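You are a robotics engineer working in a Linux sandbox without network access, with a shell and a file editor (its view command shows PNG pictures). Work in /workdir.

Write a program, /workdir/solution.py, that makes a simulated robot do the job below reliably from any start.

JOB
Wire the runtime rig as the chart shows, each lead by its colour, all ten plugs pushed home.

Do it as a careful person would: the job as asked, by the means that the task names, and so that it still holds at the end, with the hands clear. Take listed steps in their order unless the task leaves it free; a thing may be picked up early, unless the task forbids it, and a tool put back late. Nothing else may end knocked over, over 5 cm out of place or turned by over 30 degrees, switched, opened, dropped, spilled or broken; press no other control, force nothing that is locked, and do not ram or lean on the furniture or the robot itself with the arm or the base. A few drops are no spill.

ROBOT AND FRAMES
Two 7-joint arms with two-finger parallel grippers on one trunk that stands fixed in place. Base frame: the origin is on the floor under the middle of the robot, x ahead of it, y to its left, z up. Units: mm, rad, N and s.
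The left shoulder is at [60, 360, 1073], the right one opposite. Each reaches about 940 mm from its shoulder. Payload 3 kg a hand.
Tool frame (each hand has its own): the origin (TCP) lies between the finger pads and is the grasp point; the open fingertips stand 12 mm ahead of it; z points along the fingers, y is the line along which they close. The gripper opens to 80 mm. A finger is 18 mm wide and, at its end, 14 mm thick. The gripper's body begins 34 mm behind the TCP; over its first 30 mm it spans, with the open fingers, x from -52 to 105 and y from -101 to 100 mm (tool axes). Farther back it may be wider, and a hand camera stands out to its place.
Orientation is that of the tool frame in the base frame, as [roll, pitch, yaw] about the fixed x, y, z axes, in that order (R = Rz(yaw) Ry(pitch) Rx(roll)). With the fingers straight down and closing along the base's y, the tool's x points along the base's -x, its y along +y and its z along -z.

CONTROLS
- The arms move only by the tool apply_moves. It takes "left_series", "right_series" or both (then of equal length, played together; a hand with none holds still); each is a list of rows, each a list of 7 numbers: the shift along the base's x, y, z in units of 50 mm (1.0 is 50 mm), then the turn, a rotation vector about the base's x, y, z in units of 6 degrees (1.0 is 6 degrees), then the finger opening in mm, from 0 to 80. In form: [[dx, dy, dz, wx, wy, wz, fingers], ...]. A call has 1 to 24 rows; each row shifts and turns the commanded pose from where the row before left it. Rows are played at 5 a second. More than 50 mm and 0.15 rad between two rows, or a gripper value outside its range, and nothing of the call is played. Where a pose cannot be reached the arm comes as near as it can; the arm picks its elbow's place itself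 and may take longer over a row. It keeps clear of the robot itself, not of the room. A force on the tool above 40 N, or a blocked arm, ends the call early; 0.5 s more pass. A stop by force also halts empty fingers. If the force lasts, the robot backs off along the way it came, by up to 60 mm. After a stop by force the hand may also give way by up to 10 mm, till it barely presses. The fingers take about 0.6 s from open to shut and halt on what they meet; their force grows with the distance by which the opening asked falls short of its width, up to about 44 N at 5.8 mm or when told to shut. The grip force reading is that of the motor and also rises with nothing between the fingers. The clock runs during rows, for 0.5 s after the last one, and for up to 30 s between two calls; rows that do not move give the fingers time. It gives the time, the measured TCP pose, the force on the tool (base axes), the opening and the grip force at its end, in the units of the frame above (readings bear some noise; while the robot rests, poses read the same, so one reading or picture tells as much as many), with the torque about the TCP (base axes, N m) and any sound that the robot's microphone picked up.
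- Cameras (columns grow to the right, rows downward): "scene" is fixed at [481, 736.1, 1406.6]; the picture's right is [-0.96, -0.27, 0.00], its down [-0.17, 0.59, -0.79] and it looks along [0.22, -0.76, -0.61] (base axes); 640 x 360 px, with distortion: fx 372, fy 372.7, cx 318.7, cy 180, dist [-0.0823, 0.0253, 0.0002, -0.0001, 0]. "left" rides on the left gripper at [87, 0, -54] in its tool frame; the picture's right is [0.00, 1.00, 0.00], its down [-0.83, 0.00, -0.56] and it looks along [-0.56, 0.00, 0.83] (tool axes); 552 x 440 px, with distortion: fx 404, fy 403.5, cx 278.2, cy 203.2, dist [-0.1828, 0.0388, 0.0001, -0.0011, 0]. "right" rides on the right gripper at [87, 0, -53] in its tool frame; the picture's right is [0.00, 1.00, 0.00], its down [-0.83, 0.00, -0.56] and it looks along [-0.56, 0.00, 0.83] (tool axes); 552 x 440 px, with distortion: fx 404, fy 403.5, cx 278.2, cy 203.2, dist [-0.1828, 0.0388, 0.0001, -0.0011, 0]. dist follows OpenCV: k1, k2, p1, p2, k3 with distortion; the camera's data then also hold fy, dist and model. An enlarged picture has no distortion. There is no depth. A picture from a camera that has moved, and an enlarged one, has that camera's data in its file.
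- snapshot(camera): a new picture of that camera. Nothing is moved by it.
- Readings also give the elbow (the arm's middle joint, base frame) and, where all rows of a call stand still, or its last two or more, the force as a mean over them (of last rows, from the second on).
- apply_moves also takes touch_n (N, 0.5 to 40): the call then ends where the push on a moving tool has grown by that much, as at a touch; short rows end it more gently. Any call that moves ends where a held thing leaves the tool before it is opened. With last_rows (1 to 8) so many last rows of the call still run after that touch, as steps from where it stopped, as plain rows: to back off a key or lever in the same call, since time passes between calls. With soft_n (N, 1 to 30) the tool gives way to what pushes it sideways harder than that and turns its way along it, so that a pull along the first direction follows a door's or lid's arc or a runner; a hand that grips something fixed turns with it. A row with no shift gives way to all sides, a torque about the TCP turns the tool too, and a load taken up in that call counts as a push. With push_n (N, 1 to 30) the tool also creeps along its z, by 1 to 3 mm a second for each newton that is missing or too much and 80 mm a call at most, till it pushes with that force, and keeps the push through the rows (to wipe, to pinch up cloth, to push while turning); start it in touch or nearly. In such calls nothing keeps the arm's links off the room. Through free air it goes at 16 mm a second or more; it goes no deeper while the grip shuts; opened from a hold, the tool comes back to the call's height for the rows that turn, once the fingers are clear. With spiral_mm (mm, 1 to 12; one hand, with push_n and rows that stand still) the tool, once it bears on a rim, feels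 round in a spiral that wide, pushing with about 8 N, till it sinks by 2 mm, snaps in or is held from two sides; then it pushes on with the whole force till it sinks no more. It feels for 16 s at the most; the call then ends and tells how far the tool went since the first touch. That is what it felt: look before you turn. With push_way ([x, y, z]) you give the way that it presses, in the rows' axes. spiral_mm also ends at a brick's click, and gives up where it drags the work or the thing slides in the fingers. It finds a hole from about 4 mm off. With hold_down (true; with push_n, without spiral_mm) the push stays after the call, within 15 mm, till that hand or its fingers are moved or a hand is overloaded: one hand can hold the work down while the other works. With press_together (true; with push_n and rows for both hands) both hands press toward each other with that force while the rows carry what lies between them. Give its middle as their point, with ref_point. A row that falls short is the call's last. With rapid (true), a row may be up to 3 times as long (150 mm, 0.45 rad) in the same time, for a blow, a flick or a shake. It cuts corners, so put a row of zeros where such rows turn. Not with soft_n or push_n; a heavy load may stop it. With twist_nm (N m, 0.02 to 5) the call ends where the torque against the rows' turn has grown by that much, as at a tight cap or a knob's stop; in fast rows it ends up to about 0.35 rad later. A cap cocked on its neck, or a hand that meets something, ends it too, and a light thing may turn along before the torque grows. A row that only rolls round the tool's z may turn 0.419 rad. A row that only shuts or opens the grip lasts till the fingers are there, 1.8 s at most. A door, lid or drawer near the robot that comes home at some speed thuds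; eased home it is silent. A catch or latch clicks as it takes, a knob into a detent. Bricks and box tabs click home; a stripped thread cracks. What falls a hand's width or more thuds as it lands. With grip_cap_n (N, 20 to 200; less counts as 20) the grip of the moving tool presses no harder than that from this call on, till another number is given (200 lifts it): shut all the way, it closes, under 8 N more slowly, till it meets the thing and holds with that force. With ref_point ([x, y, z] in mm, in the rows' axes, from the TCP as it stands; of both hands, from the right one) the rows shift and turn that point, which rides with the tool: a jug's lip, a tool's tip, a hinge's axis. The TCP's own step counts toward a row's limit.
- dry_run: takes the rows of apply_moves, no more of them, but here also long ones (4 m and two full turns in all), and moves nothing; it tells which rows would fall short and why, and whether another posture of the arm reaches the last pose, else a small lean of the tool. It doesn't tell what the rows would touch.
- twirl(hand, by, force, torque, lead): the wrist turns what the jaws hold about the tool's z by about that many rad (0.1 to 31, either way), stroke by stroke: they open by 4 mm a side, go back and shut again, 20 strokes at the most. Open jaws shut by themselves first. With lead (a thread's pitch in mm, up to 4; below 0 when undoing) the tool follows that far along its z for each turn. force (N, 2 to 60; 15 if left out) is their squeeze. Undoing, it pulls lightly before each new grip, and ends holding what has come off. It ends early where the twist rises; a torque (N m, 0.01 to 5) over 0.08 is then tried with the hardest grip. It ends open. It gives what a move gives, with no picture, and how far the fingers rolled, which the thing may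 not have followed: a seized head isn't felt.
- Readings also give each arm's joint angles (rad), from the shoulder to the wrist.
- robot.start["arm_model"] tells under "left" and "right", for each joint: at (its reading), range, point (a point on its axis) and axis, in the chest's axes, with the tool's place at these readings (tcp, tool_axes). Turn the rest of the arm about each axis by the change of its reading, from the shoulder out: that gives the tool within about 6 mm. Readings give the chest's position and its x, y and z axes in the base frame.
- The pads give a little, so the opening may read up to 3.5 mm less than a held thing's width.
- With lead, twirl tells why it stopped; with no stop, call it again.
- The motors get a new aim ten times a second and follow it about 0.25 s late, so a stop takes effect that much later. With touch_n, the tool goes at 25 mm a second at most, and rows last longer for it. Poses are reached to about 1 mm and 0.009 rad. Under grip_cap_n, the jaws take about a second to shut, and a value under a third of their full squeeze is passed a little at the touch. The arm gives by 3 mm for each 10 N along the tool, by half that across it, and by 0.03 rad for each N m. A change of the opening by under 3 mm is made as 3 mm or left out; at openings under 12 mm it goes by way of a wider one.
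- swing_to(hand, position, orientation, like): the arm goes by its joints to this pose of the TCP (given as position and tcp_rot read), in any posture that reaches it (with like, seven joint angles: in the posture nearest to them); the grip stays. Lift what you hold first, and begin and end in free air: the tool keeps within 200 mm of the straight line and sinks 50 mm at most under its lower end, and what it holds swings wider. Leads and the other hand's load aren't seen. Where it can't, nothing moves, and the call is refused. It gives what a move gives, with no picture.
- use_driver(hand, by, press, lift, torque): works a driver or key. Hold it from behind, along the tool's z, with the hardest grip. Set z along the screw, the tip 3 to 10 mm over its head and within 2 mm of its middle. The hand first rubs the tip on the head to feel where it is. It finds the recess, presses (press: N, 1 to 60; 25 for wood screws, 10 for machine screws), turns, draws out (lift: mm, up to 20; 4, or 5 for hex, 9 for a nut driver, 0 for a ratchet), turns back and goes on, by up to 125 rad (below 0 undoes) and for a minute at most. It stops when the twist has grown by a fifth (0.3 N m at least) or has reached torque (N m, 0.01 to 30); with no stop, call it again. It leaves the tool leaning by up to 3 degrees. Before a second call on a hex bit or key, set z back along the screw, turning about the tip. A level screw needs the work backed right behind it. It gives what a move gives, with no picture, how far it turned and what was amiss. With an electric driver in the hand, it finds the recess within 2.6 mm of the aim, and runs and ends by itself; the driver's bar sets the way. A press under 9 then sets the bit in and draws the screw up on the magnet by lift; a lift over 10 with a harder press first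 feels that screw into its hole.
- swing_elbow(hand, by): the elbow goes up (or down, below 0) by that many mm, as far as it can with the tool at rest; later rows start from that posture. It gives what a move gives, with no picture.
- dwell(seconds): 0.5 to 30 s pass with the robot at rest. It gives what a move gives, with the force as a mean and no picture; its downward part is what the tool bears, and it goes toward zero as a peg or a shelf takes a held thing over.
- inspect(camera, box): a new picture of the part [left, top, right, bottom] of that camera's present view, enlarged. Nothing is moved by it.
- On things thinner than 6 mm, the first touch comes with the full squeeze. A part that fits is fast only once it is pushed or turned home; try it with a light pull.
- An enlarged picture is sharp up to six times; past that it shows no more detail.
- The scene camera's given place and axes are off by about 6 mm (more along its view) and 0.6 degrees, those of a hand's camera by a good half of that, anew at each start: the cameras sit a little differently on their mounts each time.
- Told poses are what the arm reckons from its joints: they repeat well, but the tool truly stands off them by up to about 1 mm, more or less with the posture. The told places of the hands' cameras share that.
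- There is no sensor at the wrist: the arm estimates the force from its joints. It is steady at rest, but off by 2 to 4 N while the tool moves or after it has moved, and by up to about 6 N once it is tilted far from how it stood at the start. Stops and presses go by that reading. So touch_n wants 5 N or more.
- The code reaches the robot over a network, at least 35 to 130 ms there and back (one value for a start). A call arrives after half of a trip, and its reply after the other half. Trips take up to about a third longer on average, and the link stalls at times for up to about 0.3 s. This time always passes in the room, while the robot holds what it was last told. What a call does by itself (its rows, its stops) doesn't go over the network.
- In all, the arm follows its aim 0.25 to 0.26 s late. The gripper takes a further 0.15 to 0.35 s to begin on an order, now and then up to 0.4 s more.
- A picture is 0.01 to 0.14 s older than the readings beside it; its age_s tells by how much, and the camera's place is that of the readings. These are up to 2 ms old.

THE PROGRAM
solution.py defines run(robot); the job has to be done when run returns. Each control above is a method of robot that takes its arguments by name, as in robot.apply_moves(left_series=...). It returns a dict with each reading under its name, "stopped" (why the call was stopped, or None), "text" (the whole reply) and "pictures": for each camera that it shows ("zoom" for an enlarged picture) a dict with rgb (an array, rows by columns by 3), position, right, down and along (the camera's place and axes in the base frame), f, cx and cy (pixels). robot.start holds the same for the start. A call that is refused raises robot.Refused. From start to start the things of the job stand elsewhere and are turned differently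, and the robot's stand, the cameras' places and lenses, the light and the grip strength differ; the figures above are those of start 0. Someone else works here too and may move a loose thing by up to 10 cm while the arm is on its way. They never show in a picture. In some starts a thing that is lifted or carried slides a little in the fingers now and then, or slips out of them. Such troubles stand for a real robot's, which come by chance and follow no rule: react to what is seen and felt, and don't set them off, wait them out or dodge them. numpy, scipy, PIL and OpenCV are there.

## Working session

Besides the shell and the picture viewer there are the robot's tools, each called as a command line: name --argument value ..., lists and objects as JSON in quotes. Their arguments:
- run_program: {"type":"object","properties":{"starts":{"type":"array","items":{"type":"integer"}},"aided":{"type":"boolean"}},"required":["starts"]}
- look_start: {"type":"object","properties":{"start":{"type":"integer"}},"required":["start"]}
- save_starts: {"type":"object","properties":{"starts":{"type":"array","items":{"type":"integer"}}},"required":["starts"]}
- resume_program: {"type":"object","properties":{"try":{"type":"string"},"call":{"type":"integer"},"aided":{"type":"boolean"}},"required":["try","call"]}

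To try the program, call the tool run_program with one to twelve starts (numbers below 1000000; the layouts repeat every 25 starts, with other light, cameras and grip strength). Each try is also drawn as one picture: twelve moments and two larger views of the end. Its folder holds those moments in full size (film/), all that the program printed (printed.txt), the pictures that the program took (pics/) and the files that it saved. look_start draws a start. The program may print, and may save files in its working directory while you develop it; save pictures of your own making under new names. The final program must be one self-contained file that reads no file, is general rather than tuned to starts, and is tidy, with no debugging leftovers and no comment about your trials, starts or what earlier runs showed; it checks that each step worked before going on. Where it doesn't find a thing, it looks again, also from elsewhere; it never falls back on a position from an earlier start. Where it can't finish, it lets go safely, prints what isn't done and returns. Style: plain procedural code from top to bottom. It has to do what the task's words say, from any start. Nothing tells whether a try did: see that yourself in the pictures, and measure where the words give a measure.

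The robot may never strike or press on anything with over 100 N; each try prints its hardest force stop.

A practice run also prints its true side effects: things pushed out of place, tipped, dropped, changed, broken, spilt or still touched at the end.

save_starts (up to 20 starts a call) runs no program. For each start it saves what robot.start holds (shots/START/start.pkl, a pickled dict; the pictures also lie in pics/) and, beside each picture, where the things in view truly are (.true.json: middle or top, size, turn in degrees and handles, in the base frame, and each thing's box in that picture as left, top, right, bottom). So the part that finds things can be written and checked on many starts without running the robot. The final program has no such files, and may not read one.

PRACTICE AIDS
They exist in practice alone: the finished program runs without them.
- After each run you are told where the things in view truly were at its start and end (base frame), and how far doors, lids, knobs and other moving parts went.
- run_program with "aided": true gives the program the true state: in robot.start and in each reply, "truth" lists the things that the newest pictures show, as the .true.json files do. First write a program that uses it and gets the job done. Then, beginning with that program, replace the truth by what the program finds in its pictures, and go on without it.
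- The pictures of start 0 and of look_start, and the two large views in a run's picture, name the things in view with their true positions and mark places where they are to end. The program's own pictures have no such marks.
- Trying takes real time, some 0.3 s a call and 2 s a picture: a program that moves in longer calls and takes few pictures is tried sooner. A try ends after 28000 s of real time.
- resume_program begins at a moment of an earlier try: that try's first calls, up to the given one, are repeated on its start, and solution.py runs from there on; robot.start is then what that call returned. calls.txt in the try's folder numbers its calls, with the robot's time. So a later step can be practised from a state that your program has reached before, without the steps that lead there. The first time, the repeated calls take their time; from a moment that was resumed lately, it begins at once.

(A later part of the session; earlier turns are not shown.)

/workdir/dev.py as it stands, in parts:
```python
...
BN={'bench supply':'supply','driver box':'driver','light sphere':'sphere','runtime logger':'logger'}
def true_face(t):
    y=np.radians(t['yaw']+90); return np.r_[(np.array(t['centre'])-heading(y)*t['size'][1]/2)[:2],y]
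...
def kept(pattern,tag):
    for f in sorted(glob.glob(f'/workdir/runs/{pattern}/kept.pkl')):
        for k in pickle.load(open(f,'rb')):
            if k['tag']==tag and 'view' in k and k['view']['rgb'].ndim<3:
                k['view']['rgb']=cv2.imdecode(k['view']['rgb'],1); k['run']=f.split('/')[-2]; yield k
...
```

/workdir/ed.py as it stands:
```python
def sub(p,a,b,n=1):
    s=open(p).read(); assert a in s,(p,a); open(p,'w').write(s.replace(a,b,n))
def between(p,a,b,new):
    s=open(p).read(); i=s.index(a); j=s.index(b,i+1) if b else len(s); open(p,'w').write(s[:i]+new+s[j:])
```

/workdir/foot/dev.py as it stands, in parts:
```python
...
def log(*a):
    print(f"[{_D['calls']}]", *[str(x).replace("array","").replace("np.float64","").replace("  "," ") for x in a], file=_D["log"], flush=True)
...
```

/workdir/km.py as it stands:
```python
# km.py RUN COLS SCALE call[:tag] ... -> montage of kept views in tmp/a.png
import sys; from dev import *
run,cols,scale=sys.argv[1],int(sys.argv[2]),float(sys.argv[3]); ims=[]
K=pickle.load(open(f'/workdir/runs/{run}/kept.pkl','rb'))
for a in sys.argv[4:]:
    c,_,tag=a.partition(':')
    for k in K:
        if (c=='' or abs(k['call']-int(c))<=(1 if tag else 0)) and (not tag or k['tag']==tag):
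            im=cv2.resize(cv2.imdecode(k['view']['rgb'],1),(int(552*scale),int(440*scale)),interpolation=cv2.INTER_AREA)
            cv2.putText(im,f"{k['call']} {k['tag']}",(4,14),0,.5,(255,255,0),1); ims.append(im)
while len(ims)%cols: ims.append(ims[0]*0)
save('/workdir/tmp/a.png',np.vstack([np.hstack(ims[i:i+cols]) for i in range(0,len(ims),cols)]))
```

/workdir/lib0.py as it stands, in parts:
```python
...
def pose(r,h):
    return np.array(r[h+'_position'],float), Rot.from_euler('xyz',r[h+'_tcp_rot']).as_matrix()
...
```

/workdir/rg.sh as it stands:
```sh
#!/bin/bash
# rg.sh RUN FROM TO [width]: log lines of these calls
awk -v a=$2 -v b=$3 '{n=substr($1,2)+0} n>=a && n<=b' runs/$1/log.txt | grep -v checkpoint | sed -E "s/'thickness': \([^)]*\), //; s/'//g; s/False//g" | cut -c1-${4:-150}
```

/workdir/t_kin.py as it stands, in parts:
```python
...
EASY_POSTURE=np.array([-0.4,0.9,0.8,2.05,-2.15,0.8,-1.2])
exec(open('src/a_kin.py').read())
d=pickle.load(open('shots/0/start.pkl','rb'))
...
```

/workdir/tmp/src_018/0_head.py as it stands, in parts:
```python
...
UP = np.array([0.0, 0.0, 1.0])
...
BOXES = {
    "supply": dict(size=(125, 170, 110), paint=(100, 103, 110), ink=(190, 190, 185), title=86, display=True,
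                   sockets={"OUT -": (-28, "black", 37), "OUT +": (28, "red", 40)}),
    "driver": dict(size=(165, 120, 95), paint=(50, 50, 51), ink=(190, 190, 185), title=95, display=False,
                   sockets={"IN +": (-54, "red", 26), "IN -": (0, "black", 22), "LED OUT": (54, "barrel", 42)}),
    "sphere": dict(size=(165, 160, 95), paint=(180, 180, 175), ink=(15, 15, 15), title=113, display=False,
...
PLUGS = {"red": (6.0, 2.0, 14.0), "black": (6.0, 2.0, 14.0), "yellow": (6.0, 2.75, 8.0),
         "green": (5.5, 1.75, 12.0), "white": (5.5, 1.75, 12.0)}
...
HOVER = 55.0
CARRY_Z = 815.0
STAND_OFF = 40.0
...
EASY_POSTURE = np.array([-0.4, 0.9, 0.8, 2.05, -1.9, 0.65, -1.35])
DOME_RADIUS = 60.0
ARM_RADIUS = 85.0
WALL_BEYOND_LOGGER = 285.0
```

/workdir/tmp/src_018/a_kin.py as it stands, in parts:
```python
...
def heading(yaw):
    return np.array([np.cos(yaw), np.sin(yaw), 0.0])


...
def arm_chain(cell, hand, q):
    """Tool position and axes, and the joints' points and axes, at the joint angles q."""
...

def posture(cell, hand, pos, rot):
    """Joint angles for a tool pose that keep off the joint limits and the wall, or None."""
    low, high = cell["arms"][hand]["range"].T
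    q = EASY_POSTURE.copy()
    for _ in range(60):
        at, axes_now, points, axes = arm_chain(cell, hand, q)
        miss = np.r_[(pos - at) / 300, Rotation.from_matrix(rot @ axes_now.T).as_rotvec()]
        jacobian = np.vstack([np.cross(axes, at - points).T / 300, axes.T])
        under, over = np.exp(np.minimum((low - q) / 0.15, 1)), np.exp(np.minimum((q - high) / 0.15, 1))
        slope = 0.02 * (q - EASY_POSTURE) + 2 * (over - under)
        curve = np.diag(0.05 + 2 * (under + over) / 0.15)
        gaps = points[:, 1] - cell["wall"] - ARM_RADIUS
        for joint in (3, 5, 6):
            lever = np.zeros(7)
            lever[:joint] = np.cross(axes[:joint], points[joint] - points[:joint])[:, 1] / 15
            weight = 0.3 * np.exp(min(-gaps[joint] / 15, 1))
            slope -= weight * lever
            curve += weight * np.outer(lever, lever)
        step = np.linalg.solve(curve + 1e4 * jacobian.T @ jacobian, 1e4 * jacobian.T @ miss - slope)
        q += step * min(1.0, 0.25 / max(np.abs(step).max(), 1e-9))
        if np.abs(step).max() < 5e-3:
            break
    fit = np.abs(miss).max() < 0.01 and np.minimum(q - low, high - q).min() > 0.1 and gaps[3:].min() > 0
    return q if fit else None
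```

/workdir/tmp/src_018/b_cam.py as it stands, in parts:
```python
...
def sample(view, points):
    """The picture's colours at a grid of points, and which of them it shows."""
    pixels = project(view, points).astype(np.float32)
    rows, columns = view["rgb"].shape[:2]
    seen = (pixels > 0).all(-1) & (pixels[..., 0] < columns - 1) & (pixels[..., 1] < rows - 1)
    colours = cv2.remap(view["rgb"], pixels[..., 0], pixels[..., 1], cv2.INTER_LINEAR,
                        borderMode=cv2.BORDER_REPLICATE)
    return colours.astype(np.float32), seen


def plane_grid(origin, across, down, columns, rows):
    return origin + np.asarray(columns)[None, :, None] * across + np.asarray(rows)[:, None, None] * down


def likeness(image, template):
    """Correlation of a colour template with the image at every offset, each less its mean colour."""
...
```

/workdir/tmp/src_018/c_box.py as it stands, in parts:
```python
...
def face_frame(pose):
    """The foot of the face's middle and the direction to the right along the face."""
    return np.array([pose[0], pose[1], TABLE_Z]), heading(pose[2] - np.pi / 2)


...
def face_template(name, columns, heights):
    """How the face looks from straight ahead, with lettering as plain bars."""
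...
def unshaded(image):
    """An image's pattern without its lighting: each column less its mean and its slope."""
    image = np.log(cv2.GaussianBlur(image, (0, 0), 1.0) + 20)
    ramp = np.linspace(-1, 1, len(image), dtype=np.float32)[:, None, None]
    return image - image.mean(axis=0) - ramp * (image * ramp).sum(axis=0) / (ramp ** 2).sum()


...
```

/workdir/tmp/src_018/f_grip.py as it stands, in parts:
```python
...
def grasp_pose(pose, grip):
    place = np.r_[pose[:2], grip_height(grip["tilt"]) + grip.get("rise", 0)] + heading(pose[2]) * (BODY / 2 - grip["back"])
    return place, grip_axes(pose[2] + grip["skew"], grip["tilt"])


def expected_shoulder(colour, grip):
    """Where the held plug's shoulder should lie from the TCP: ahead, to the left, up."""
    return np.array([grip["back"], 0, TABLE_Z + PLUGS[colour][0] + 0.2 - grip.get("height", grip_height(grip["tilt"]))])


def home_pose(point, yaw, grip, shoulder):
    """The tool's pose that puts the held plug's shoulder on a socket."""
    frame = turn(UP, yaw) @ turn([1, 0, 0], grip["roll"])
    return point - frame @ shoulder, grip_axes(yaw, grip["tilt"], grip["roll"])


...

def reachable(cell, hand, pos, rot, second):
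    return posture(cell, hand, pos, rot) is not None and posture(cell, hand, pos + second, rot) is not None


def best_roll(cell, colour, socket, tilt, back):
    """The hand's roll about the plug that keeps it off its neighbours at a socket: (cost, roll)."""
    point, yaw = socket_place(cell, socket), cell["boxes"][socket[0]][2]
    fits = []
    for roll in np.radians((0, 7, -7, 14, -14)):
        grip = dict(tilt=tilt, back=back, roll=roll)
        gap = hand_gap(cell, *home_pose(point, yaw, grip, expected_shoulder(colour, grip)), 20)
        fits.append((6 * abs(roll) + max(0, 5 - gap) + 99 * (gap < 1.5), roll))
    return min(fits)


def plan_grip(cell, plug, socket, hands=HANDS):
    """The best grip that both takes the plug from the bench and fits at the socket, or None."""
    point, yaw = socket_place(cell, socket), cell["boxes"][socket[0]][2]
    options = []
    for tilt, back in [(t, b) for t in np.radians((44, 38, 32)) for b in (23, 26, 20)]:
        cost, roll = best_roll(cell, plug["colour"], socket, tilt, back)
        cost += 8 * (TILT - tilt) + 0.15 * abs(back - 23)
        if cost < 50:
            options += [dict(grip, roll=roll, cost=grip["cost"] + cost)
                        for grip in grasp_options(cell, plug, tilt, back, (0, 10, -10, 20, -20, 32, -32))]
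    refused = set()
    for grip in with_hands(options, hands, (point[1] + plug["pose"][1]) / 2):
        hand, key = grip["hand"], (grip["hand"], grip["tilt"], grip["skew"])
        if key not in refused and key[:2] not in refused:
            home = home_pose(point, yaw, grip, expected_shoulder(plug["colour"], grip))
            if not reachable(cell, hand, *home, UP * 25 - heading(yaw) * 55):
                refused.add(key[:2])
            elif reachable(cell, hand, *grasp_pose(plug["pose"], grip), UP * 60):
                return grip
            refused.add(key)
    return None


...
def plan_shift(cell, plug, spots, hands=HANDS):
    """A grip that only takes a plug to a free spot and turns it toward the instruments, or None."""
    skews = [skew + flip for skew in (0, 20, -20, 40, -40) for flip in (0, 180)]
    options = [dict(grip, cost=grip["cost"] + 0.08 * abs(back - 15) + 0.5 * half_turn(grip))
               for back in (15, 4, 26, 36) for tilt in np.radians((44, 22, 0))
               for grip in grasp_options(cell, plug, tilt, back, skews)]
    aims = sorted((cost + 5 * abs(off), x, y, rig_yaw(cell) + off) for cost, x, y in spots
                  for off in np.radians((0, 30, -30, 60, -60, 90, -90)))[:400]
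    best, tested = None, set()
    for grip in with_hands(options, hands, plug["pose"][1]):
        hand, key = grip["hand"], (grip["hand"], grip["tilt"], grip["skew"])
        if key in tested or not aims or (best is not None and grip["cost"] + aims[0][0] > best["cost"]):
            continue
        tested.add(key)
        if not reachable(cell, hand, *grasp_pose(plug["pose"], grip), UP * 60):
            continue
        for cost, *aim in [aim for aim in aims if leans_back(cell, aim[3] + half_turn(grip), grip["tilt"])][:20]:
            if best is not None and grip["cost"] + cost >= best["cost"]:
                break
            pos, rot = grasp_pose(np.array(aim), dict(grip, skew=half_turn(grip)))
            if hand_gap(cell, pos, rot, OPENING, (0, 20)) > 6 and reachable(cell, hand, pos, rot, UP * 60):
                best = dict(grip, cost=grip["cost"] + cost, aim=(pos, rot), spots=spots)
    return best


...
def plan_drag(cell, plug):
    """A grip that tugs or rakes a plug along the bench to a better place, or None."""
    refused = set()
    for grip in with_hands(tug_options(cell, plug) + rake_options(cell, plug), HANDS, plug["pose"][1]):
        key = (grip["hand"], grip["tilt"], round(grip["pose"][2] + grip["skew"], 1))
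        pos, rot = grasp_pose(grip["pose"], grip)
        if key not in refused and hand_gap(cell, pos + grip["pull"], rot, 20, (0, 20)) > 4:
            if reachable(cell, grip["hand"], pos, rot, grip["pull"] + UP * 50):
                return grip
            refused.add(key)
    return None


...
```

View /workdir/tmp/a.png

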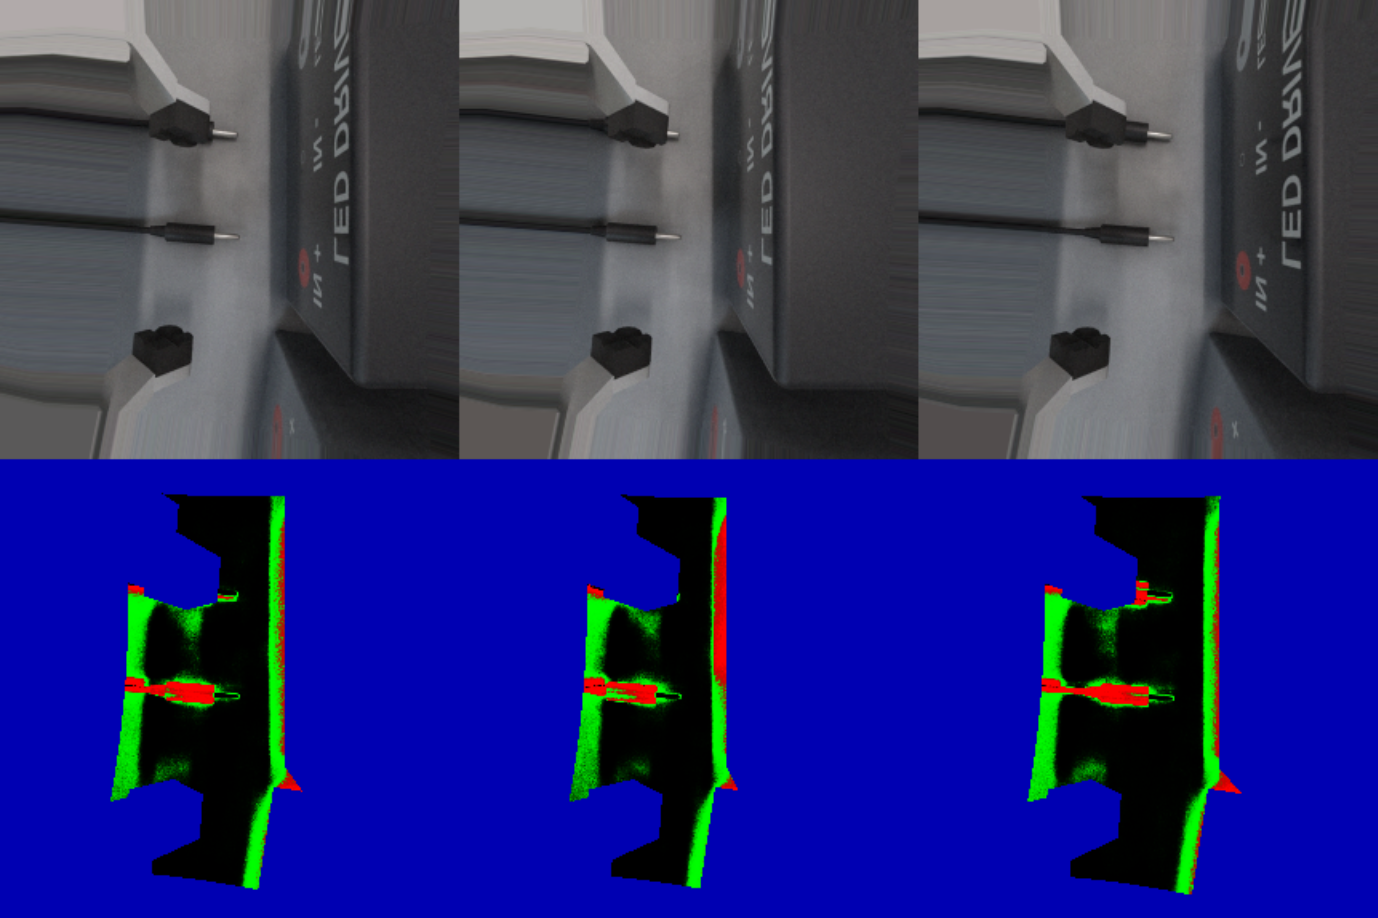

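```bash
cd /workdir && grep -n "seated\|PRESS\|boot\|MISSING" runs/018_start7/log.txt | cut -c1-120 | sed 's/np.float32//g' | awk '{printf "%s | ", $0} NR%2==0{print ""}'; echo; grep -n "seated\|PRESS\|boot\|MISSING" runs/018_start23/log.txt | cut -c1-120| awk '{printf "%s | ", $0} NR%2==0{print ""}'; ./rg.sh 018_start20 158 172 150;  ./rg.sh 018_start20 203 214 150
```

```text
224:[308] PRESS ('logger', 'CH 2') | 225:[311] seated ('logger', 'CH 2') 0.88 0.9 1.1 | 
226:[314] boot 5.1 [1.4, 1.4, 2.7] | 320:[433] PRESS ('sphere', 'LUX') | 
321:[436] seated ('sphere', 'LUX') 0.92 4.8 0.4 | 322:[439] boot 4.9 [0.4, 0.2, 1.5] | 
334:[453] seated ('logger', 'CH 2') 0.92 -0.6 0.6 | 335:[453] seated ('logger', 'CH 1') 0.79 0.5 0.1 | 
336:[455] seated ('sphere', 'LED') 0.78 -0.4 1.8 | 337:[455] seated ('sphere', 'TEMP') 0.94 0.8 1.3 | 
338:[455] seated ('sphere', 'LUX') 0.87 4.3 2.4 | 339:[455] PRESS ('sphere', 'LUX') | 
340:[458] seated ('sphere', 'LUX') 0.9 4.6 0.9 | 341:[461] boot 5.4 [1.1, 0.8, 0.5] | 
351:[476] seated ('driver', 'IN +') 0.88 0.8 0.3 | 352:[476] seated ('driver', 'IN -') 0.93 0.6 0.6 | 
353:[476] seated ('driver', 'LED OUT') 0.82 0.7 0.1 | 354:[478] seated ('supply', 'OUT +') 0.88 1.9 0.8 | 
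355:[478] seated ('supply', 'OUT -') 0.95 1.1 0.4 | 357:[481] seated ('logger', 'CH 2') 0.92 -0.7 0.4 | 
358:[481] seated ('logger', 'CH 1') 0.79 0.4 0.0 | 359:[483] seated ('sphere', 'LED') 0.78 0.3 1.4 | 
360:[483] seated ('sphere', 'TEMP') 0.94 1.4 0.9 | 361:[483] seated ('sphere', 'LUX') 0.87 4.9 2.2 | 
362:[483] PRESS ('sphere', 'LUX') | 363:[486] seated ('sphere', 'LUX') 0.9 4.4 1.3 | 
364:[489] boot 5.7 [0.4, 2.6, 1.6] | 374:[503] seated ('driver', 'IN +') 0.87 0.7 0.9 | 
375:[503] seated ('driver', 'IN -') 0.93 0.7 1.3 | 376:[503] seated ('driver', 'LED OUT') 0.82 0.5 0.8 | 
377:[505] seated ('supply', 'OUT +') 0.88 2.2 0.6 | 378:[505] seated ('supply', 'OUT -') 0.95 1.5 0.1 | 
380:[508] seated ('logger', 'CH 2') 0.92 -0.4 0.7 | 381:[508] seated ('logger', 'CH 1') 0.79 0.6 0.2 | 
382:[510] seated ('sphere', 'LED') 0.77 -0.5 1.0 | 383:[510] seated ('sphere', 'TEMP') 0.93 0.9 0.5 | 
384:[510] seated ('sphere', 'LUX') 0.86 0.8 1.4 | 385:[513] seated ('driver', 'IN +') 0.88 0.7 0.5 | 
386:[513] seated ('driver', 'IN -') 0.93 0.6 0.8 | 387:[513] seated ('driver', 'LED OUT') 0.82 0.6 0.4 | 
388:[515] seated ('supply', 'OUT +') 0.89 1.7 0.3 | 389:[515] seated ('supply', 'OUT -') 0.94 1.0 -0.1 | 

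287:[386] seated ('logger', 'CH 2') 0.93 0.5 0.6 | 288:[386] seated ('logger', 'CH 1') 0.81 1.4 0.4 | 
289:[388] seated ('sphere', 'LED') 0.78 -0.9 0.8 | 290:[388] seated ('sphere', 'TEMP') 0.92 -0.4 0.3 | 
291:[388] seated ('sphere', 'LUX') 0.88 0.9 0.6 | 292:[391] seated ('driver', 'IN +') 0.88 1.3 -0.5 | 
293:[391] seated ('driver', 'IN -') 0.92 0.6 0.1 | 294:[391] seated ('driver', 'LED OUT') 0.81 0.6 -0.3 | 
295:[393] seated ('supply', 'OUT +') 0.83 3.2 2.1 | 296:[393] seated ('supply', 'OUT -') 0.92 -0.1 1.3 | 
297:[393] PRESS ('supply', 'OUT +') | 298:[396] seated ('supply', 'OUT +') 0.91 3.4 2.0 | 
299:[399] boot 4.9 [-1.9, -0.5, -1.3] | 320:[424] seated ('logger', 'CH 2') 0.93 0.5 0.5 | 
321:[424] seated ('logger', 'CH 1') 0.81 1.2 0.2 | 322:[426] seated ('sphere', 'LED') 0.78 -0.7 0.7 | 
323:[426] seated ('sphere', 'TEMP') 0.92 -0.4 0.2 | 324:[426] seated ('sphere', 'LUX') 0.88 0.9 0.5 | 
325:[429] seated ('driver', 'IN +') 0.89 1.4 -0.8 | 326:[429] seated ('driver', 'IN -') 0.92 0.7 -0.1 | 
327:[429] seated ('driver', 'LED OUT') 0.81 0.7 -0.5 | 328:[431] seated ('supply', 'OUT +') 0.83 -13.9 -3.6 | 
329:[431] seated ('supply', 'OUT -') 0.93 -14.0 -4.0 | [160]   push -2.5 F 1.4 [-1.4 1.  0.2] [-2.4 -0.9 0.1]  
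[161]   push -0.6 F 1.1 [-1.1 0.4 0.9] [-0.5 -0.2 -0.1]  
[162]   push -0.2 F 6.2 [-6.3 2.3 1.6] [-0.1 -0.4 -0.1]  
[163]   push -0.2 F 11.4 [-11.5  2.5  2.7] [-0.1 -0.4 0. ]  
[164]   push -0.1 F 15.4 [-15.5  4.3  3.3] [-0. -0.5 0. ]  
[165]   spiral [ 5.3 3.3 -1.1] 
[166]   push 5.3 F 15.3 [-15.3  0.  2. ] [ 5.3 3.3 -1.1]  
[167]   push 6.6 F 16.5 [-16.5  0.9  1. ] [ 6.6 3.2 -1.4]  
[168]   push 6.6 F 22.4 [-22.5  1.5  2.5] [ 6.6 3.1 -1.4]  
[169]   push 6.6 F 24.6 [-24.7  1.7  2.7] [ 6.6 3.1 -1.4]  
[170]   push 10.4 F 23.2 [-23.3  1.4  1.4] [10.4 3.3 -2.7]  
[171]   push 10.6 F 23.0 [-23.  1.3  0.5] [10.6 3.3 -2.8]  
[172]   push 14.2 F 19.1 [-19.2  2.6 -2.4] [14.1 3.7 -3.7]  
[203]   push -2.9 F 0.6 [-0.6 0.6 1.8] [-2.9 0.2 0. ]  
[204]   push -0.6 F -0.8 [ 0.8 -0.2 1. ] [-0.6 -0.1 0. ]  
[205]   push -0.4 F 3.8 [-3.8 0.6 1.1] [-0.4 -0.7 -0.7]  
[206]   push -0.4 F 7.9 [-7.9 1.3 0.8] [-0.4 -0.9 -0.7]  
[207]   push -0.2 F 11.6 [-11.6  1.2  1.4] [-0.2 -2. -1.6]  
[208]   push 0.0 F 15.1 [-15.1  0.5  0.9] [ 0. -3.3 -0.9]  
[209]   spiral [10.8 -2.1 -1.7] it sank and bears again, or is held from two sides; the commanded pose is now th
[210]   push 10.9 F 4.6 [-4.6 2.9 2.2] [10.9 -2.1 -1.7]  
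[211]   push 10.9 F 8.5 [-8.5 2.9 2.5] [10.9 -2.2 -1.6]  
[212]   push 11.0 F 14.2 [-14.2  4.4  3.6] [11. -2.4 -1.7]  
[213]   push 12.7 F 12.5 [-12.5  1.5  1.6] [12.7 -3.2 -1.3]  
[214]   push 13.1 F 20.2 [-20.2  4.8  5.2] [13.1 -2.9 -1.8]  
```

```bash
cd /workdir && ./rg.sh 018_start7 412 451 110 | cut -c1-110; ./rg.sh 018_start7 461 473 100; ./rg.sh 018_start7 489 500 100
```

```text
[413]   push -1.7 F -1.4 [ 1.4 -0.2 -1.9] [-1.7 -0.1 -0.1]  
[414]   push -0.9 F -1.1 [ 1.1 0.4 -2.1] [-0.9 -0.4 -0.2]  
[415]   push 0.9 F 0.2 [-0.2 -1.6 -0.9] [ 0.9 -0.1 -0.3]  
[416]   push 1.6 F 3.9 [-3.9 -1.2 -1.3] [ 1.6 0.3 -0.1]  
[417]   push 2.8 F 5.6 [-5.6 0.1 0.4] [ 2.8 0.2 -0.1]  
[418]   push 5.1 F 3.6 [-3.6 -0.6 -0.4] [ 5.1 0.2 -0.1]  
[419]   push 6.1 F 8.5 [-8.5 -3.2 0.2] [ 6.1 0.2 -0.3]  
[420]   push 6.7 F 12.9 [-12.9 -3.6 -0.9] [ 6.7 0.4 -0.8]  
[421]   push 6.9 F 17.8 [-17.8 -5.2 -0.8] [ 6.9 0.5 -1. ]  
[422]   push 7.2 F 21.7 [-21.7 -4.9  0.9] [ 7.2 0.5 -1.2]  
[423]   push 7.9 F 26.8 [-26.8 -5.7  1.7] [ 7.9 0.4 -1.4]  
[424]   push 9.2 F 26.4 [-26.4 -6.7  2. ] [ 9.2 0.5 -1.3]  
[425]   push 10.6 F 24.3 [-24.3 -3.9  1.3] [10.6 0.2 -1.4]  
[426]   push 12.7 F 25.2 [-25.2 -4.  0.4] [12.7 0.2 -1.5]  
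[427]   push 13.5 F 26.4 [-26.4 -5.3  0.6] [13.5 0.2 -1.5]  
[428]   push 14.4 F 25.5 [-25.5 -5.  0.9] [14.4 0. -1.8]  
[429]   push 15.9 F 24.6 [-24.6 -5.9  1.3] [15.9 0.1 -1.8]  
[430]   push 16.9 F 25.0 [-25.  -5.1  0.7] [16.9 0.2 -2. ]  
[431]   push 18.7 F 25.7 [-25.7 -4.7 -0.2] [18.7 0.1 -2. ]  
[433] left [2.0, 0.5, 0.8]
[433] PRESS (sphere, LUX)
[436] seated (sphere, LUX) 0.92 4.8 0.4
[439] boot 4.9 [0.4, 0.2, 1.5]
[440]   push 0.0 F 5.7 [-5.7 -1.1 0.6] [0. 0.1 0.1]  
[441]   push 0.0 F 9.1 [-9.1 -1.5 1.3] [0. 0.2 0.1]  
[442]   push 0.0 F 15.0 [-15.  -2.2  1.2] [0. 1.6 0. ]  
[443]   push 0.1 F 18.4 [-18.4 -2.5  1.7] [0.1 1.8 0. ]  
[444]   push 0.1 F 24.6 [-24.6 -4.2  2.6] [0.1 2. 0. ]  
[445]   push 0.0 F 27.8 [-27.8 -4.9  3.1] [ 0.  2.5 -0.1]  
[446]   push 0.1 F 30.4 [-30.4 -5.7  3.4] [ 0.1 2.6 -0.2]  
[447]   push 0.1 F 33.3 [-33.3 -5.8  4. ] [ 0.1 2.7 -0.2]  
[448]   push 0.2 F 36.5 [-36.5 -6.1  4.4] [ 0.2 2.7 -0.2]  
[451] PLUGGED green (sphere, LUX) 668.1
[461] boot 5.4 [1.1, 0.8, 0.5]
[462]   push 0.1 F 5.6 [-5.6 -1.2 0.5] [ 0.1 0.4 -0.2]  
[463]   push 0.1 F 9.7 [-9.7 -1.3 0.9] [ 0.1 0.5 -0.5]  
[464]   push 0.2 F 14.0 [-14. -2.  1.] [ 0.2 1. -0.6]  
[465]   push 0.3 F 20.1 [-20.1 -4.  1.5] [ 0.3 1.4 -0.5]  
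[466]   push 0.2 F 23.1 [-23.1 -5.  2.4] [ 0.2 1.7 -0.6]  
[467]   push 0.3 F 27.1 [-27.1 -5.9  4.3] [ 0.3 2. -0.7]  
[468]   push 0.3 F 30.1 [-30.1 -5.9  3.3] [ 0.3 2.1 -0.6]  
[469]   push 0.4 F 33.0 [-33.  -5.9  3.8] [ 0.4 2.2 -0.4]  
[470]   push 0.5 F 36.2 [-36.2 -6.3  4.4] [ 0.5 2.4 -0.4]  
[489] boot 5.7 [0.4, 2.6, 1.6]
[490]   push 0.6 F 3.1 [-3.1 -1.4 0.2] [ 0.6 -0.1 -0.3]  
[491]   push 0.5 F 8.7 [-8.7 -1.7 -1.4] [ 0.5 0.5 -0.6]  
[492]   push 0.5 F 14.6 [-14.6 -3.2 -1. ] [ 0.5 0.6 -0.5]  
[493]   push 0.2 F 20.8 [-20.8 -5.1  0.7] [ 0.2 1.2 -0.8]  
[494]   push 0.2 F 23.9 [-23.9 -5.7 -0.1] [ 0.2 1.4 -0.7]  
[495]   push 0.2 F 27.0 [-27.  -6.  0.3] [ 0.2 1.6 -0.7]  
[496]   push 0.3 F 30.0 [-30.  -6.2  0.7] [ 0.3 1.7 -0.6]  
[497]   push 0.6 F 32.8 [-32.8 -6.4  1.2] [ 0.6 1.8 -0.6]  
[498]   push 4.8 F 28.6 [-28.6 -7.7  4.2] [ 4.8 1. -0.1] True 
```

```bash
cd /workdir && cat > t23.py <<'E'
import glob,re,sys
for f in sorted(glob.glob(f'runs/{sys.argv[1]}/log.txt')):
    out=[];F=[];snap=False;press=0
    for l in open(f):
        m=re.search(r'push (\S+) F (\S+) ',l)
        if m:
            F.append(float(m[2])); snap|='True' in l.split(']')[-1].split()[0]
        if 'PRESS' in l: press=1
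        m=re.search(r'PLUGGED (\w+)',l)
        if m:
            out.append(f"{m[1][0]}{max(F):.0f}{'P'*press}{'' if snap else '!'}"); F=[];snap=False;press=0
    print(f.split('/')[1],' '.join(out))
E
python3 t23.py '01[4-8]_*'
```

```text
014_start100 r22 r14 b13 b10 y16 y14 w29 w13 g26 g18
014_start103 r9 r23 b19 b8 y15 y38 w11 w24 g24 g15
014_start5 r12 r20 b20 b10 y9 y11 w11 w11 g13 g15
014_start7 r18 r9 b13 b20 y38 w28 w18 g25 g25
015_start14 r13 r20 b16 b14 y15 y10 w22 w21 g17 g9
015_start15 
015_start16 r14 r11 b15 b17 y9 y21 w30 w16 g28 g14
015_start17 r9 r21 b26 b12 y20 y20 w16 w28 g18 g13
015_start18 r14 r24 b21 b29 y15 w12 w21 g18
015_start7 r17 r10 b14 b26 y18P w25 w15 g26 g27P
016_start18 
017_start18 
018_start15 r15 r17 b23 b10 y10 y18 w8 w9 g12 g10
018_start18 r16 r20 b25 b20 y16 y15 w11 w17 g15 g14
018_start19 r12 r10 b8 b12 y12 y21 w8 w15 g19 g28
018_start2 r20 r9 b12 b19 y18 y24 w9 w26 g11 g12
018_start20 r27 r14 b25 b27 y9 y17 w10 w10 g15 g23
018_start21 r14 r8 b14 b22 y24 y17 w12 w9 g24 g14
018_start22 
018_start23 r15 r11 b18 b28 y15 y11 w18 w14 g25 g18
018_start24 r11 r12 b15 b20 y14 y16 w15 w25 g9 g10
018_start7 r26 r8 b15 b21 y18 y21 w35P w17 g23 g36P!
```

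```bash
cd /workdir && cat > t24.py <<'E'
from dev import *
def foot(view, pose, name):
    half = BOXES[name]["size"][0] / 2 - 8
    span, depths = np.arange(-half, half), np.arange(-20, 30, 0.25)
    best=(0,)
    for yaw in pose[2] + np.radians(np.arange(-8, 8.1, 0.25)):
        f, right = face_frame((pose[0], pose[1], yaw))
        strip, seen = sample(view, plane_grid(f, right, heading(yaw), span, depths))
        steps = np.diff(cv2.GaussianBlur(np.log(strip + 5),(0,0),1.0), axis=0)[:, seen.all(axis=0)]
        if steps.shape[1]<40: continue
        e=(np.median(steps,axis=1) ** 2).sum(-1)
        if e.max()>best[0]: best=(e.max(),yaw,depths[e.argmax()]+.125)
    return best
R={}
for k in kept('018_*','final'):
    n=k['name']; T=[t for t in k['truth'] if BN.get(t['name'])==n]
    if not T: continue
    tf=true_face(T[0]); p=k['cell']['boxes'][n]; b=foot(k['view'],p,n)
    if len(b)==1: R.setdefault(n,[]).append('none'); continue
    R.setdefault(n,[]).append(f"{(p[0]+b[2]-tf[0]):.1f}/{np.degrees(b[1]-tf[2]):.1f}({p[0]-tf[0]:.1f})")
for n in R: print(n,' '.join(R[n]))
E
python3 t24.py; python3 km.py 018_start23 4 0.6 386:final 388:final 391:final 393:final
```

```text
logger -12.0/0.1(-1.1) 19.3/-0.3(-2.6) -14.1/-0.5(-1.9) 18.3/0.3(-0.3) -11.5/-0.6(-1.1) 16.5/-0.4(-0.3) -11.7/0.1(0.2) -12.2/0.4(0.2) -12.1/-0.5(-1.9) -10.9/-0.2(-0.1) -10.9/-0.2(-0.1) -11.2/-0.5(-0.1)
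sphere 0.6/-0.1(-1.3) 1.1/-0.1(-2.1) -0.4/-0.6(-1.3) 0.6/0.1(-0.3) 1.4/0.0(-0.3) 0.4/-0.6(0.1) 0.8/-0.3(-0.8) 0.8/-0.1(-0.8) 0.4/0.3(-2.2) 1.5/0.0(0.4) 1.0/0.3(0.4) 1.3/0.0(0.4)
driver -9.9/-0.5(-1.2) -10.2/-0.2(-2.3) -10.1/0.7(-1.2) 19.3/-0.1(-1.3) -9.5/0.5(-0.3) -10.1/-0.3(-1.0) -9.2/0.2(-0.3) -9.4/0.2(-0.3) 28.2/0.5(0.1) 29.3/0.1(0.2) 29.3/0.1(0.2) 29.3/0.4(0.2)
supply 25.8/0.1(-0.1) 27.5/-0.2(-0.4) 25.8/0.1(-0.9) 25.9/0.5(-0.2) 25.1/0.2(-3.5) 26.3/0.0(-1.1) 26.6/-0.2(1.0) -10.9/0.3(-14.1) 25.2/0.2(0.9) 25.7/0.3(0.4) 25.7/0.3(0.4) 26.0/0.0(0.4)
```

View /workdir/tmp/a.png

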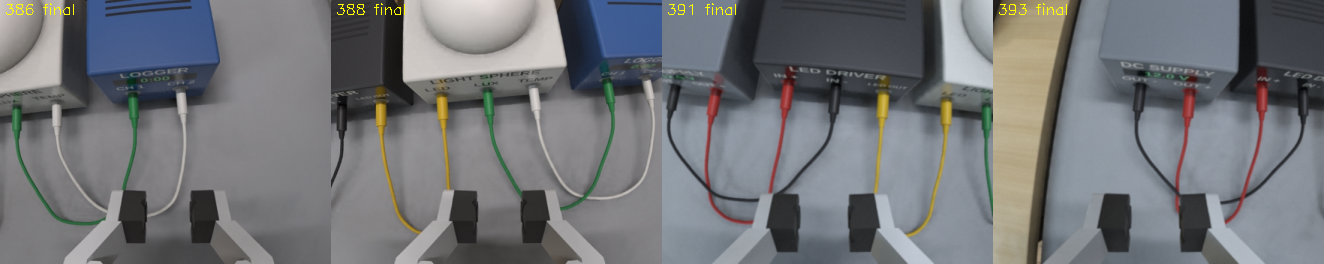

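```bash
cd /workdir && cat > t24.py <<'E'
from dev import *
def refit(view, pose, name):
    w,_,h=BOXES[name]['size']
    span, heights = np.arange(-w/2+3, w/2-2, 1.0), np.arange(h-3, 50, -1.0)
    template = unshaded(face_template(name, span, heights))
    def unlikeness(trial):
        foot, right = face_frame(trial * [1, 1, 0.02])
        return -likeness(unshaded(sample(view, plane_grid(foot, right, UP, span, heights))[0]), template)[0, 0]
    first = min((np.r_[pose[:2] + heading(pose[2])[:2] * depth, (pose[2]+turned) / 0.02] for depth in np.arange(-10, 40,1.) for turned in np.arange(-.15,.16,.03)), key=unlikeness)
    fit = minimize(unlikeness, first, method="Nelder-Mead", options=dict(initial_simplex=first + np.eye(4, 3), xatol=0.1, fatol=1e-3))
    return fit.x*[1,1,.02], -fit.fun
R={}
for k in kept('018_*','final'):
    n=k['name']; T=[t for t in k['truth'] if BN.get(t['name'])==n]
    if not T: continue
    tf=true_face(T[0]); p=k['cell']['boxes'][n]; b,s=refit(k['view'],p,n)
    R.setdefault(n,[]).append(f"{(b[0]-tf[0]):.1f},{(b[1]-tf[1]):.1f}/{np.degrees(b[2]-tf[2]):.1f}({p[0]-tf[0]:.1f}){s:.2f}")
for n in R: print(n,'  '.join(R[n]))
E
python3 t24.py
```

```text
logger 0.1,0.1/-0.0(-1.1)0.79  -0.8,1.3/-0.2(-2.6)0.77  -1.7,0.4/-0.2(-1.9)0.77  0.1,-0.3/0.6(-0.3)0.78  0.7,1.0/-0.4(-1.1)0.77  -1.1,-1.3/-0.2(-0.3)0.77  0.3,-1.7/-0.0(0.2)0.75  0.3,-1.2/-0.1(0.2)0.75  -0.8,-0.3/0.2(-1.9)0.71  0.4,-1.4/0.2(-0.1)0.76  0.5,-0.7/0.1(-0.1)0.75  0.3,-0.6/0.1(-0.1)0.76
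sphere -0.1,0.5/-0.1(-1.3)0.81  0.2,0.7/0.0(-2.1)0.81  -0.6,1.5/-0.5(-1.3)0.81  0.4,0.4/0.2(-0.3)0.81  0.8,0.7/0.0(-0.3)0.81  0.4,0.1/-0.5(0.1)0.81  0.6,-0.6/-0.1(-0.8)0.80  0.6,-0.5/-0.1(-0.8)0.80  -0.6,-0.1/0.4(-2.2)0.79  1.2,1.1/0.2(0.4)0.81  0.5,1.1/0.2(0.4)0.81  0.9,0.5/0.2(0.4)0.81
driver 0.2,0.6/-0.2(-1.2)0.80  -0.1,1.5/-0.2(-2.3)0.80  0.2,-0.8/0.4(-1.2)0.80  0.0,0.6/0.2(-1.3)0.79  0.7,0.4/0.1(-0.3)0.77  0.3,0.3/-0.4(-1.0)0.79  0.7,-0.6/0.2(-0.3)0.80  0.6,-0.8/0.2(-0.3)0.81  0.2,-0.2/0.4(0.1)0.77  0.8,-0.0/0.1(0.2)0.82  0.8,0.8/0.1(0.2)0.82  0.7,0.2/0.1(0.2)0.81
supply 0.9,0.7/0.0(-0.1)0.80  0.9,1.4/-0.3(-0.4)0.81  -0.3,-0.1/0.1(-0.9)0.81  0.2,-0.5/0.6(-0.2)0.80  0.3,0.1/0.1(-3.5)0.81  0.2,-1.1/-0.1(-1.1)0.82  0.5,-1.1/-0.1(1.0)0.84  0.8,-0.3/-0.4(-14.1)0.85  0.4,0.5/0.1(0.9)0.80  0.3,0.6/0.2(0.4)0.86  0.0,-0.1/0.2(0.4)0.85  0.5,-0.4/0.1(0.4)0.85
```

```bash
cd /workdir && python3 - <<'E'
from ed import *
between('src/a_kin.py','def posture(',None,'''def wall_gaps(cell, points, axes):
    """For both ends of the elbow and for the wrist: the joint that it lies at, its middle and its gap to the wall."""
    balls = [(3, points[3] + end * ELBOW_LENGTH / 2 * axes[3], ELBOW_RADIUS) for end in (-1, 1)]
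    balls += [(joint, points[joint], WRIST_RADIUS) for joint in (5, 6)]
    return [(joint, middle, middle[1] - radius - cell["wall"]) for joint, middle, radius in balls]


def arm_state(cell, hand, q, pos, rot):
    """By how much a posture misses a tool pose, the tool's Jacobian, and the joints' points and axes."""
    at, axes_now, points, axes = arm_chain(cell, hand, q)
    miss = np.r_[(pos - at) / 300, Rotation.from_matrix(rot @ axes_now.T).as_rotvec()]
    return miss, np.vstack([np.cross(axes, at - points).T / 300, axes.T]), points, axes


def sound_posture(cell, hand, q, pos, rot):
    """Whether a posture reaches a pose and keeps off the joint limits and the wall."""
    low, high = cell["arms"][hand]["range"].T
    miss, _, points, axes = arm_state(cell, hand, q, pos, rot)
    return np.abs(miss).max() < 0.01 and np.minimum(q - low, high - q).min() > 0.1 \\
        and min(gap for _, _, gap in wall_gaps(cell, points, axes)) > 0


def posture(cell, hand, pos, rot):
    """Joint angles for a tool pose that keep off the joint limits and the wall, or None."""
    low, high = cell["arms"][hand]["range"].T
    q = EASY_POSTURE.copy()
    for _ in range(60):
        miss, jacobian, points, axes = arm_state(cell, hand, q, pos, rot)
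        under, over = np.exp(np.minimum((low - q) / 0.15, 1)), np.exp(np.minimum((q - high) / 0.15, 1))
        slope = 0.02 * (q - EASY_POSTURE) + 2 * (over - under)
        curve = np.diag(0.05 + 2 * (under + over) / 0.15)
        for joint, middle, gap in wall_gaps(cell, points, axes):
            lever = np.zeros(7)
            lever[:joint] = np.cross(axes[:joint], middle - points[:joint])[:, 1] / 15
            weight = 0.3 * np.exp(min(-gap / 15, 1))
            slope -= weight * lever
            curve += weight * np.outer(lever, lever)
        step = np.linalg.solve(curve + 1e4 * jacobian.T @ jacobian, 1e4 * jacobian.T @ miss - slope)
        q += step * min(1.0, 0.25 / max(np.abs(step).max(), 1e-9))
        if np.abs(step).max() < 5e-3:
            break
    return q if sound_posture(cell, hand, q, pos, rot) else None


def reachable(cell, hand, rot, *stops):
    """Whether the arm can swing to the first of these places and go straight on through the others.

    On straight lines the arm moves its joints as little as it can; near a singular posture that throws the elbow out.
    """
    q = posture(cell, hand, stops[0], rot)
    if q is None:
        return False
    for start, end in zip(stops, stops[1:]):
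        for pos in np.linspace(start, end, int(np.linalg.norm(end - start) / 12) + 2)[1:]:
            miss, jacobian = arm_state(cell, hand, q, pos, rot)[:2]
            q = q + np.linalg.pinv(jacobian) @ miss
            if np.linalg.svd(jacobian, compute_uv=False)[-1] < LEAST_DEXTERITY or not sound_posture(cell, hand, q, pos, rot):
                return False
    return True


''')
sub('src/0_head.py','ARM_RADIUS = 85.0\n','ELBOW_LENGTH = 120.0\nELBOW_RADIUS = 53.0\nWRIST_RADIUS = 85.0\nLEAST_DEXTERITY = 0.1\n')
between('src/f_grip.py','def reachable(','def best_roll','''def can_grasp(cell, hand, pos, rot, *onward):
    """Whether the arm can come down to a pose from above, and go on from there by these shifts."""
    return reachable(cell, hand, rot, pos + UP * HOVER, pos, *[pos + shift for shift in onward])


''')
sub('src/f_grip.py','''            home = home_pose(point, yaw, grip, expected_shoulder(plug["colour"], grip))
            if not reachable(cell, hand, *home, UP * 25 - heading(yaw) * 55):
                refused.add(key[:2])
            elif reachable(cell, hand, *grasp_pose(plug["pose"], grip), UP * 60):
''','''            home, rot = home_pose(point, yaw, grip, expected_shoulder(plug["colour"], grip))
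            before = home - heading(yaw) * (PLUGS[plug["colour"]][2] + STAND_OFF)
            if not reachable(cell, hand, rot, np.r_[before[:2], CARRY_Z], before, home):
                refused.add(key[:2])
            elif can_grasp(cell, hand, *grasp_pose(plug["pose"], grip)):
''')
sub('src/f_grip.py','not reachable(cell, hand, *grasp_pose(plug["pose"], grip), UP * 60)','not can_grasp(cell, hand, *grasp_pose(plug["pose"], grip))')
sub('src/f_grip.py','reachable(cell, hand, pos, rot, UP * 60)','can_grasp(cell, hand, pos, rot)')
sub('src/f_grip.py','reachable(cell, grip["hand"], pos, rot, grip["pull"] + UP * 50)','can_grasp(cell, grip["hand"], pos, rot, grip["pull"], grip["pull"] + UP * HOVER)')
E
grep -n "reachable\|45" src/h_main.py src/f_grip.py
```

```text
src/h_main.py:53:    if not closer or not take(cell, plug, closer, closer["aim"][0][2] + 45):
src/h_main.py:57:    if not travel(cell, hand, pos + UP * 45, rot, held_points(closer)):
src/f_grip.py:108:    return reachable(cell, hand, rot, pos + UP * HOVER, pos, *[pos + shift for shift in onward])
src/f_grip.py:138:            if not reachable(cell, hand, rot, np.r_[before[:2], CARRY_Z], before, home):
src/f_grip.py:227:        for yaw, length in [(place[2] + bend, length) for bend in (0, 0.5, -0.5) for length in (45, 70, 100)]:
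src/f_grip.py:311:    steps = [(areas[abs(across - 1.15 * step) < 19].sum() + 0.3 * abs(step), step) for step in range(-44, 45, 4)
```

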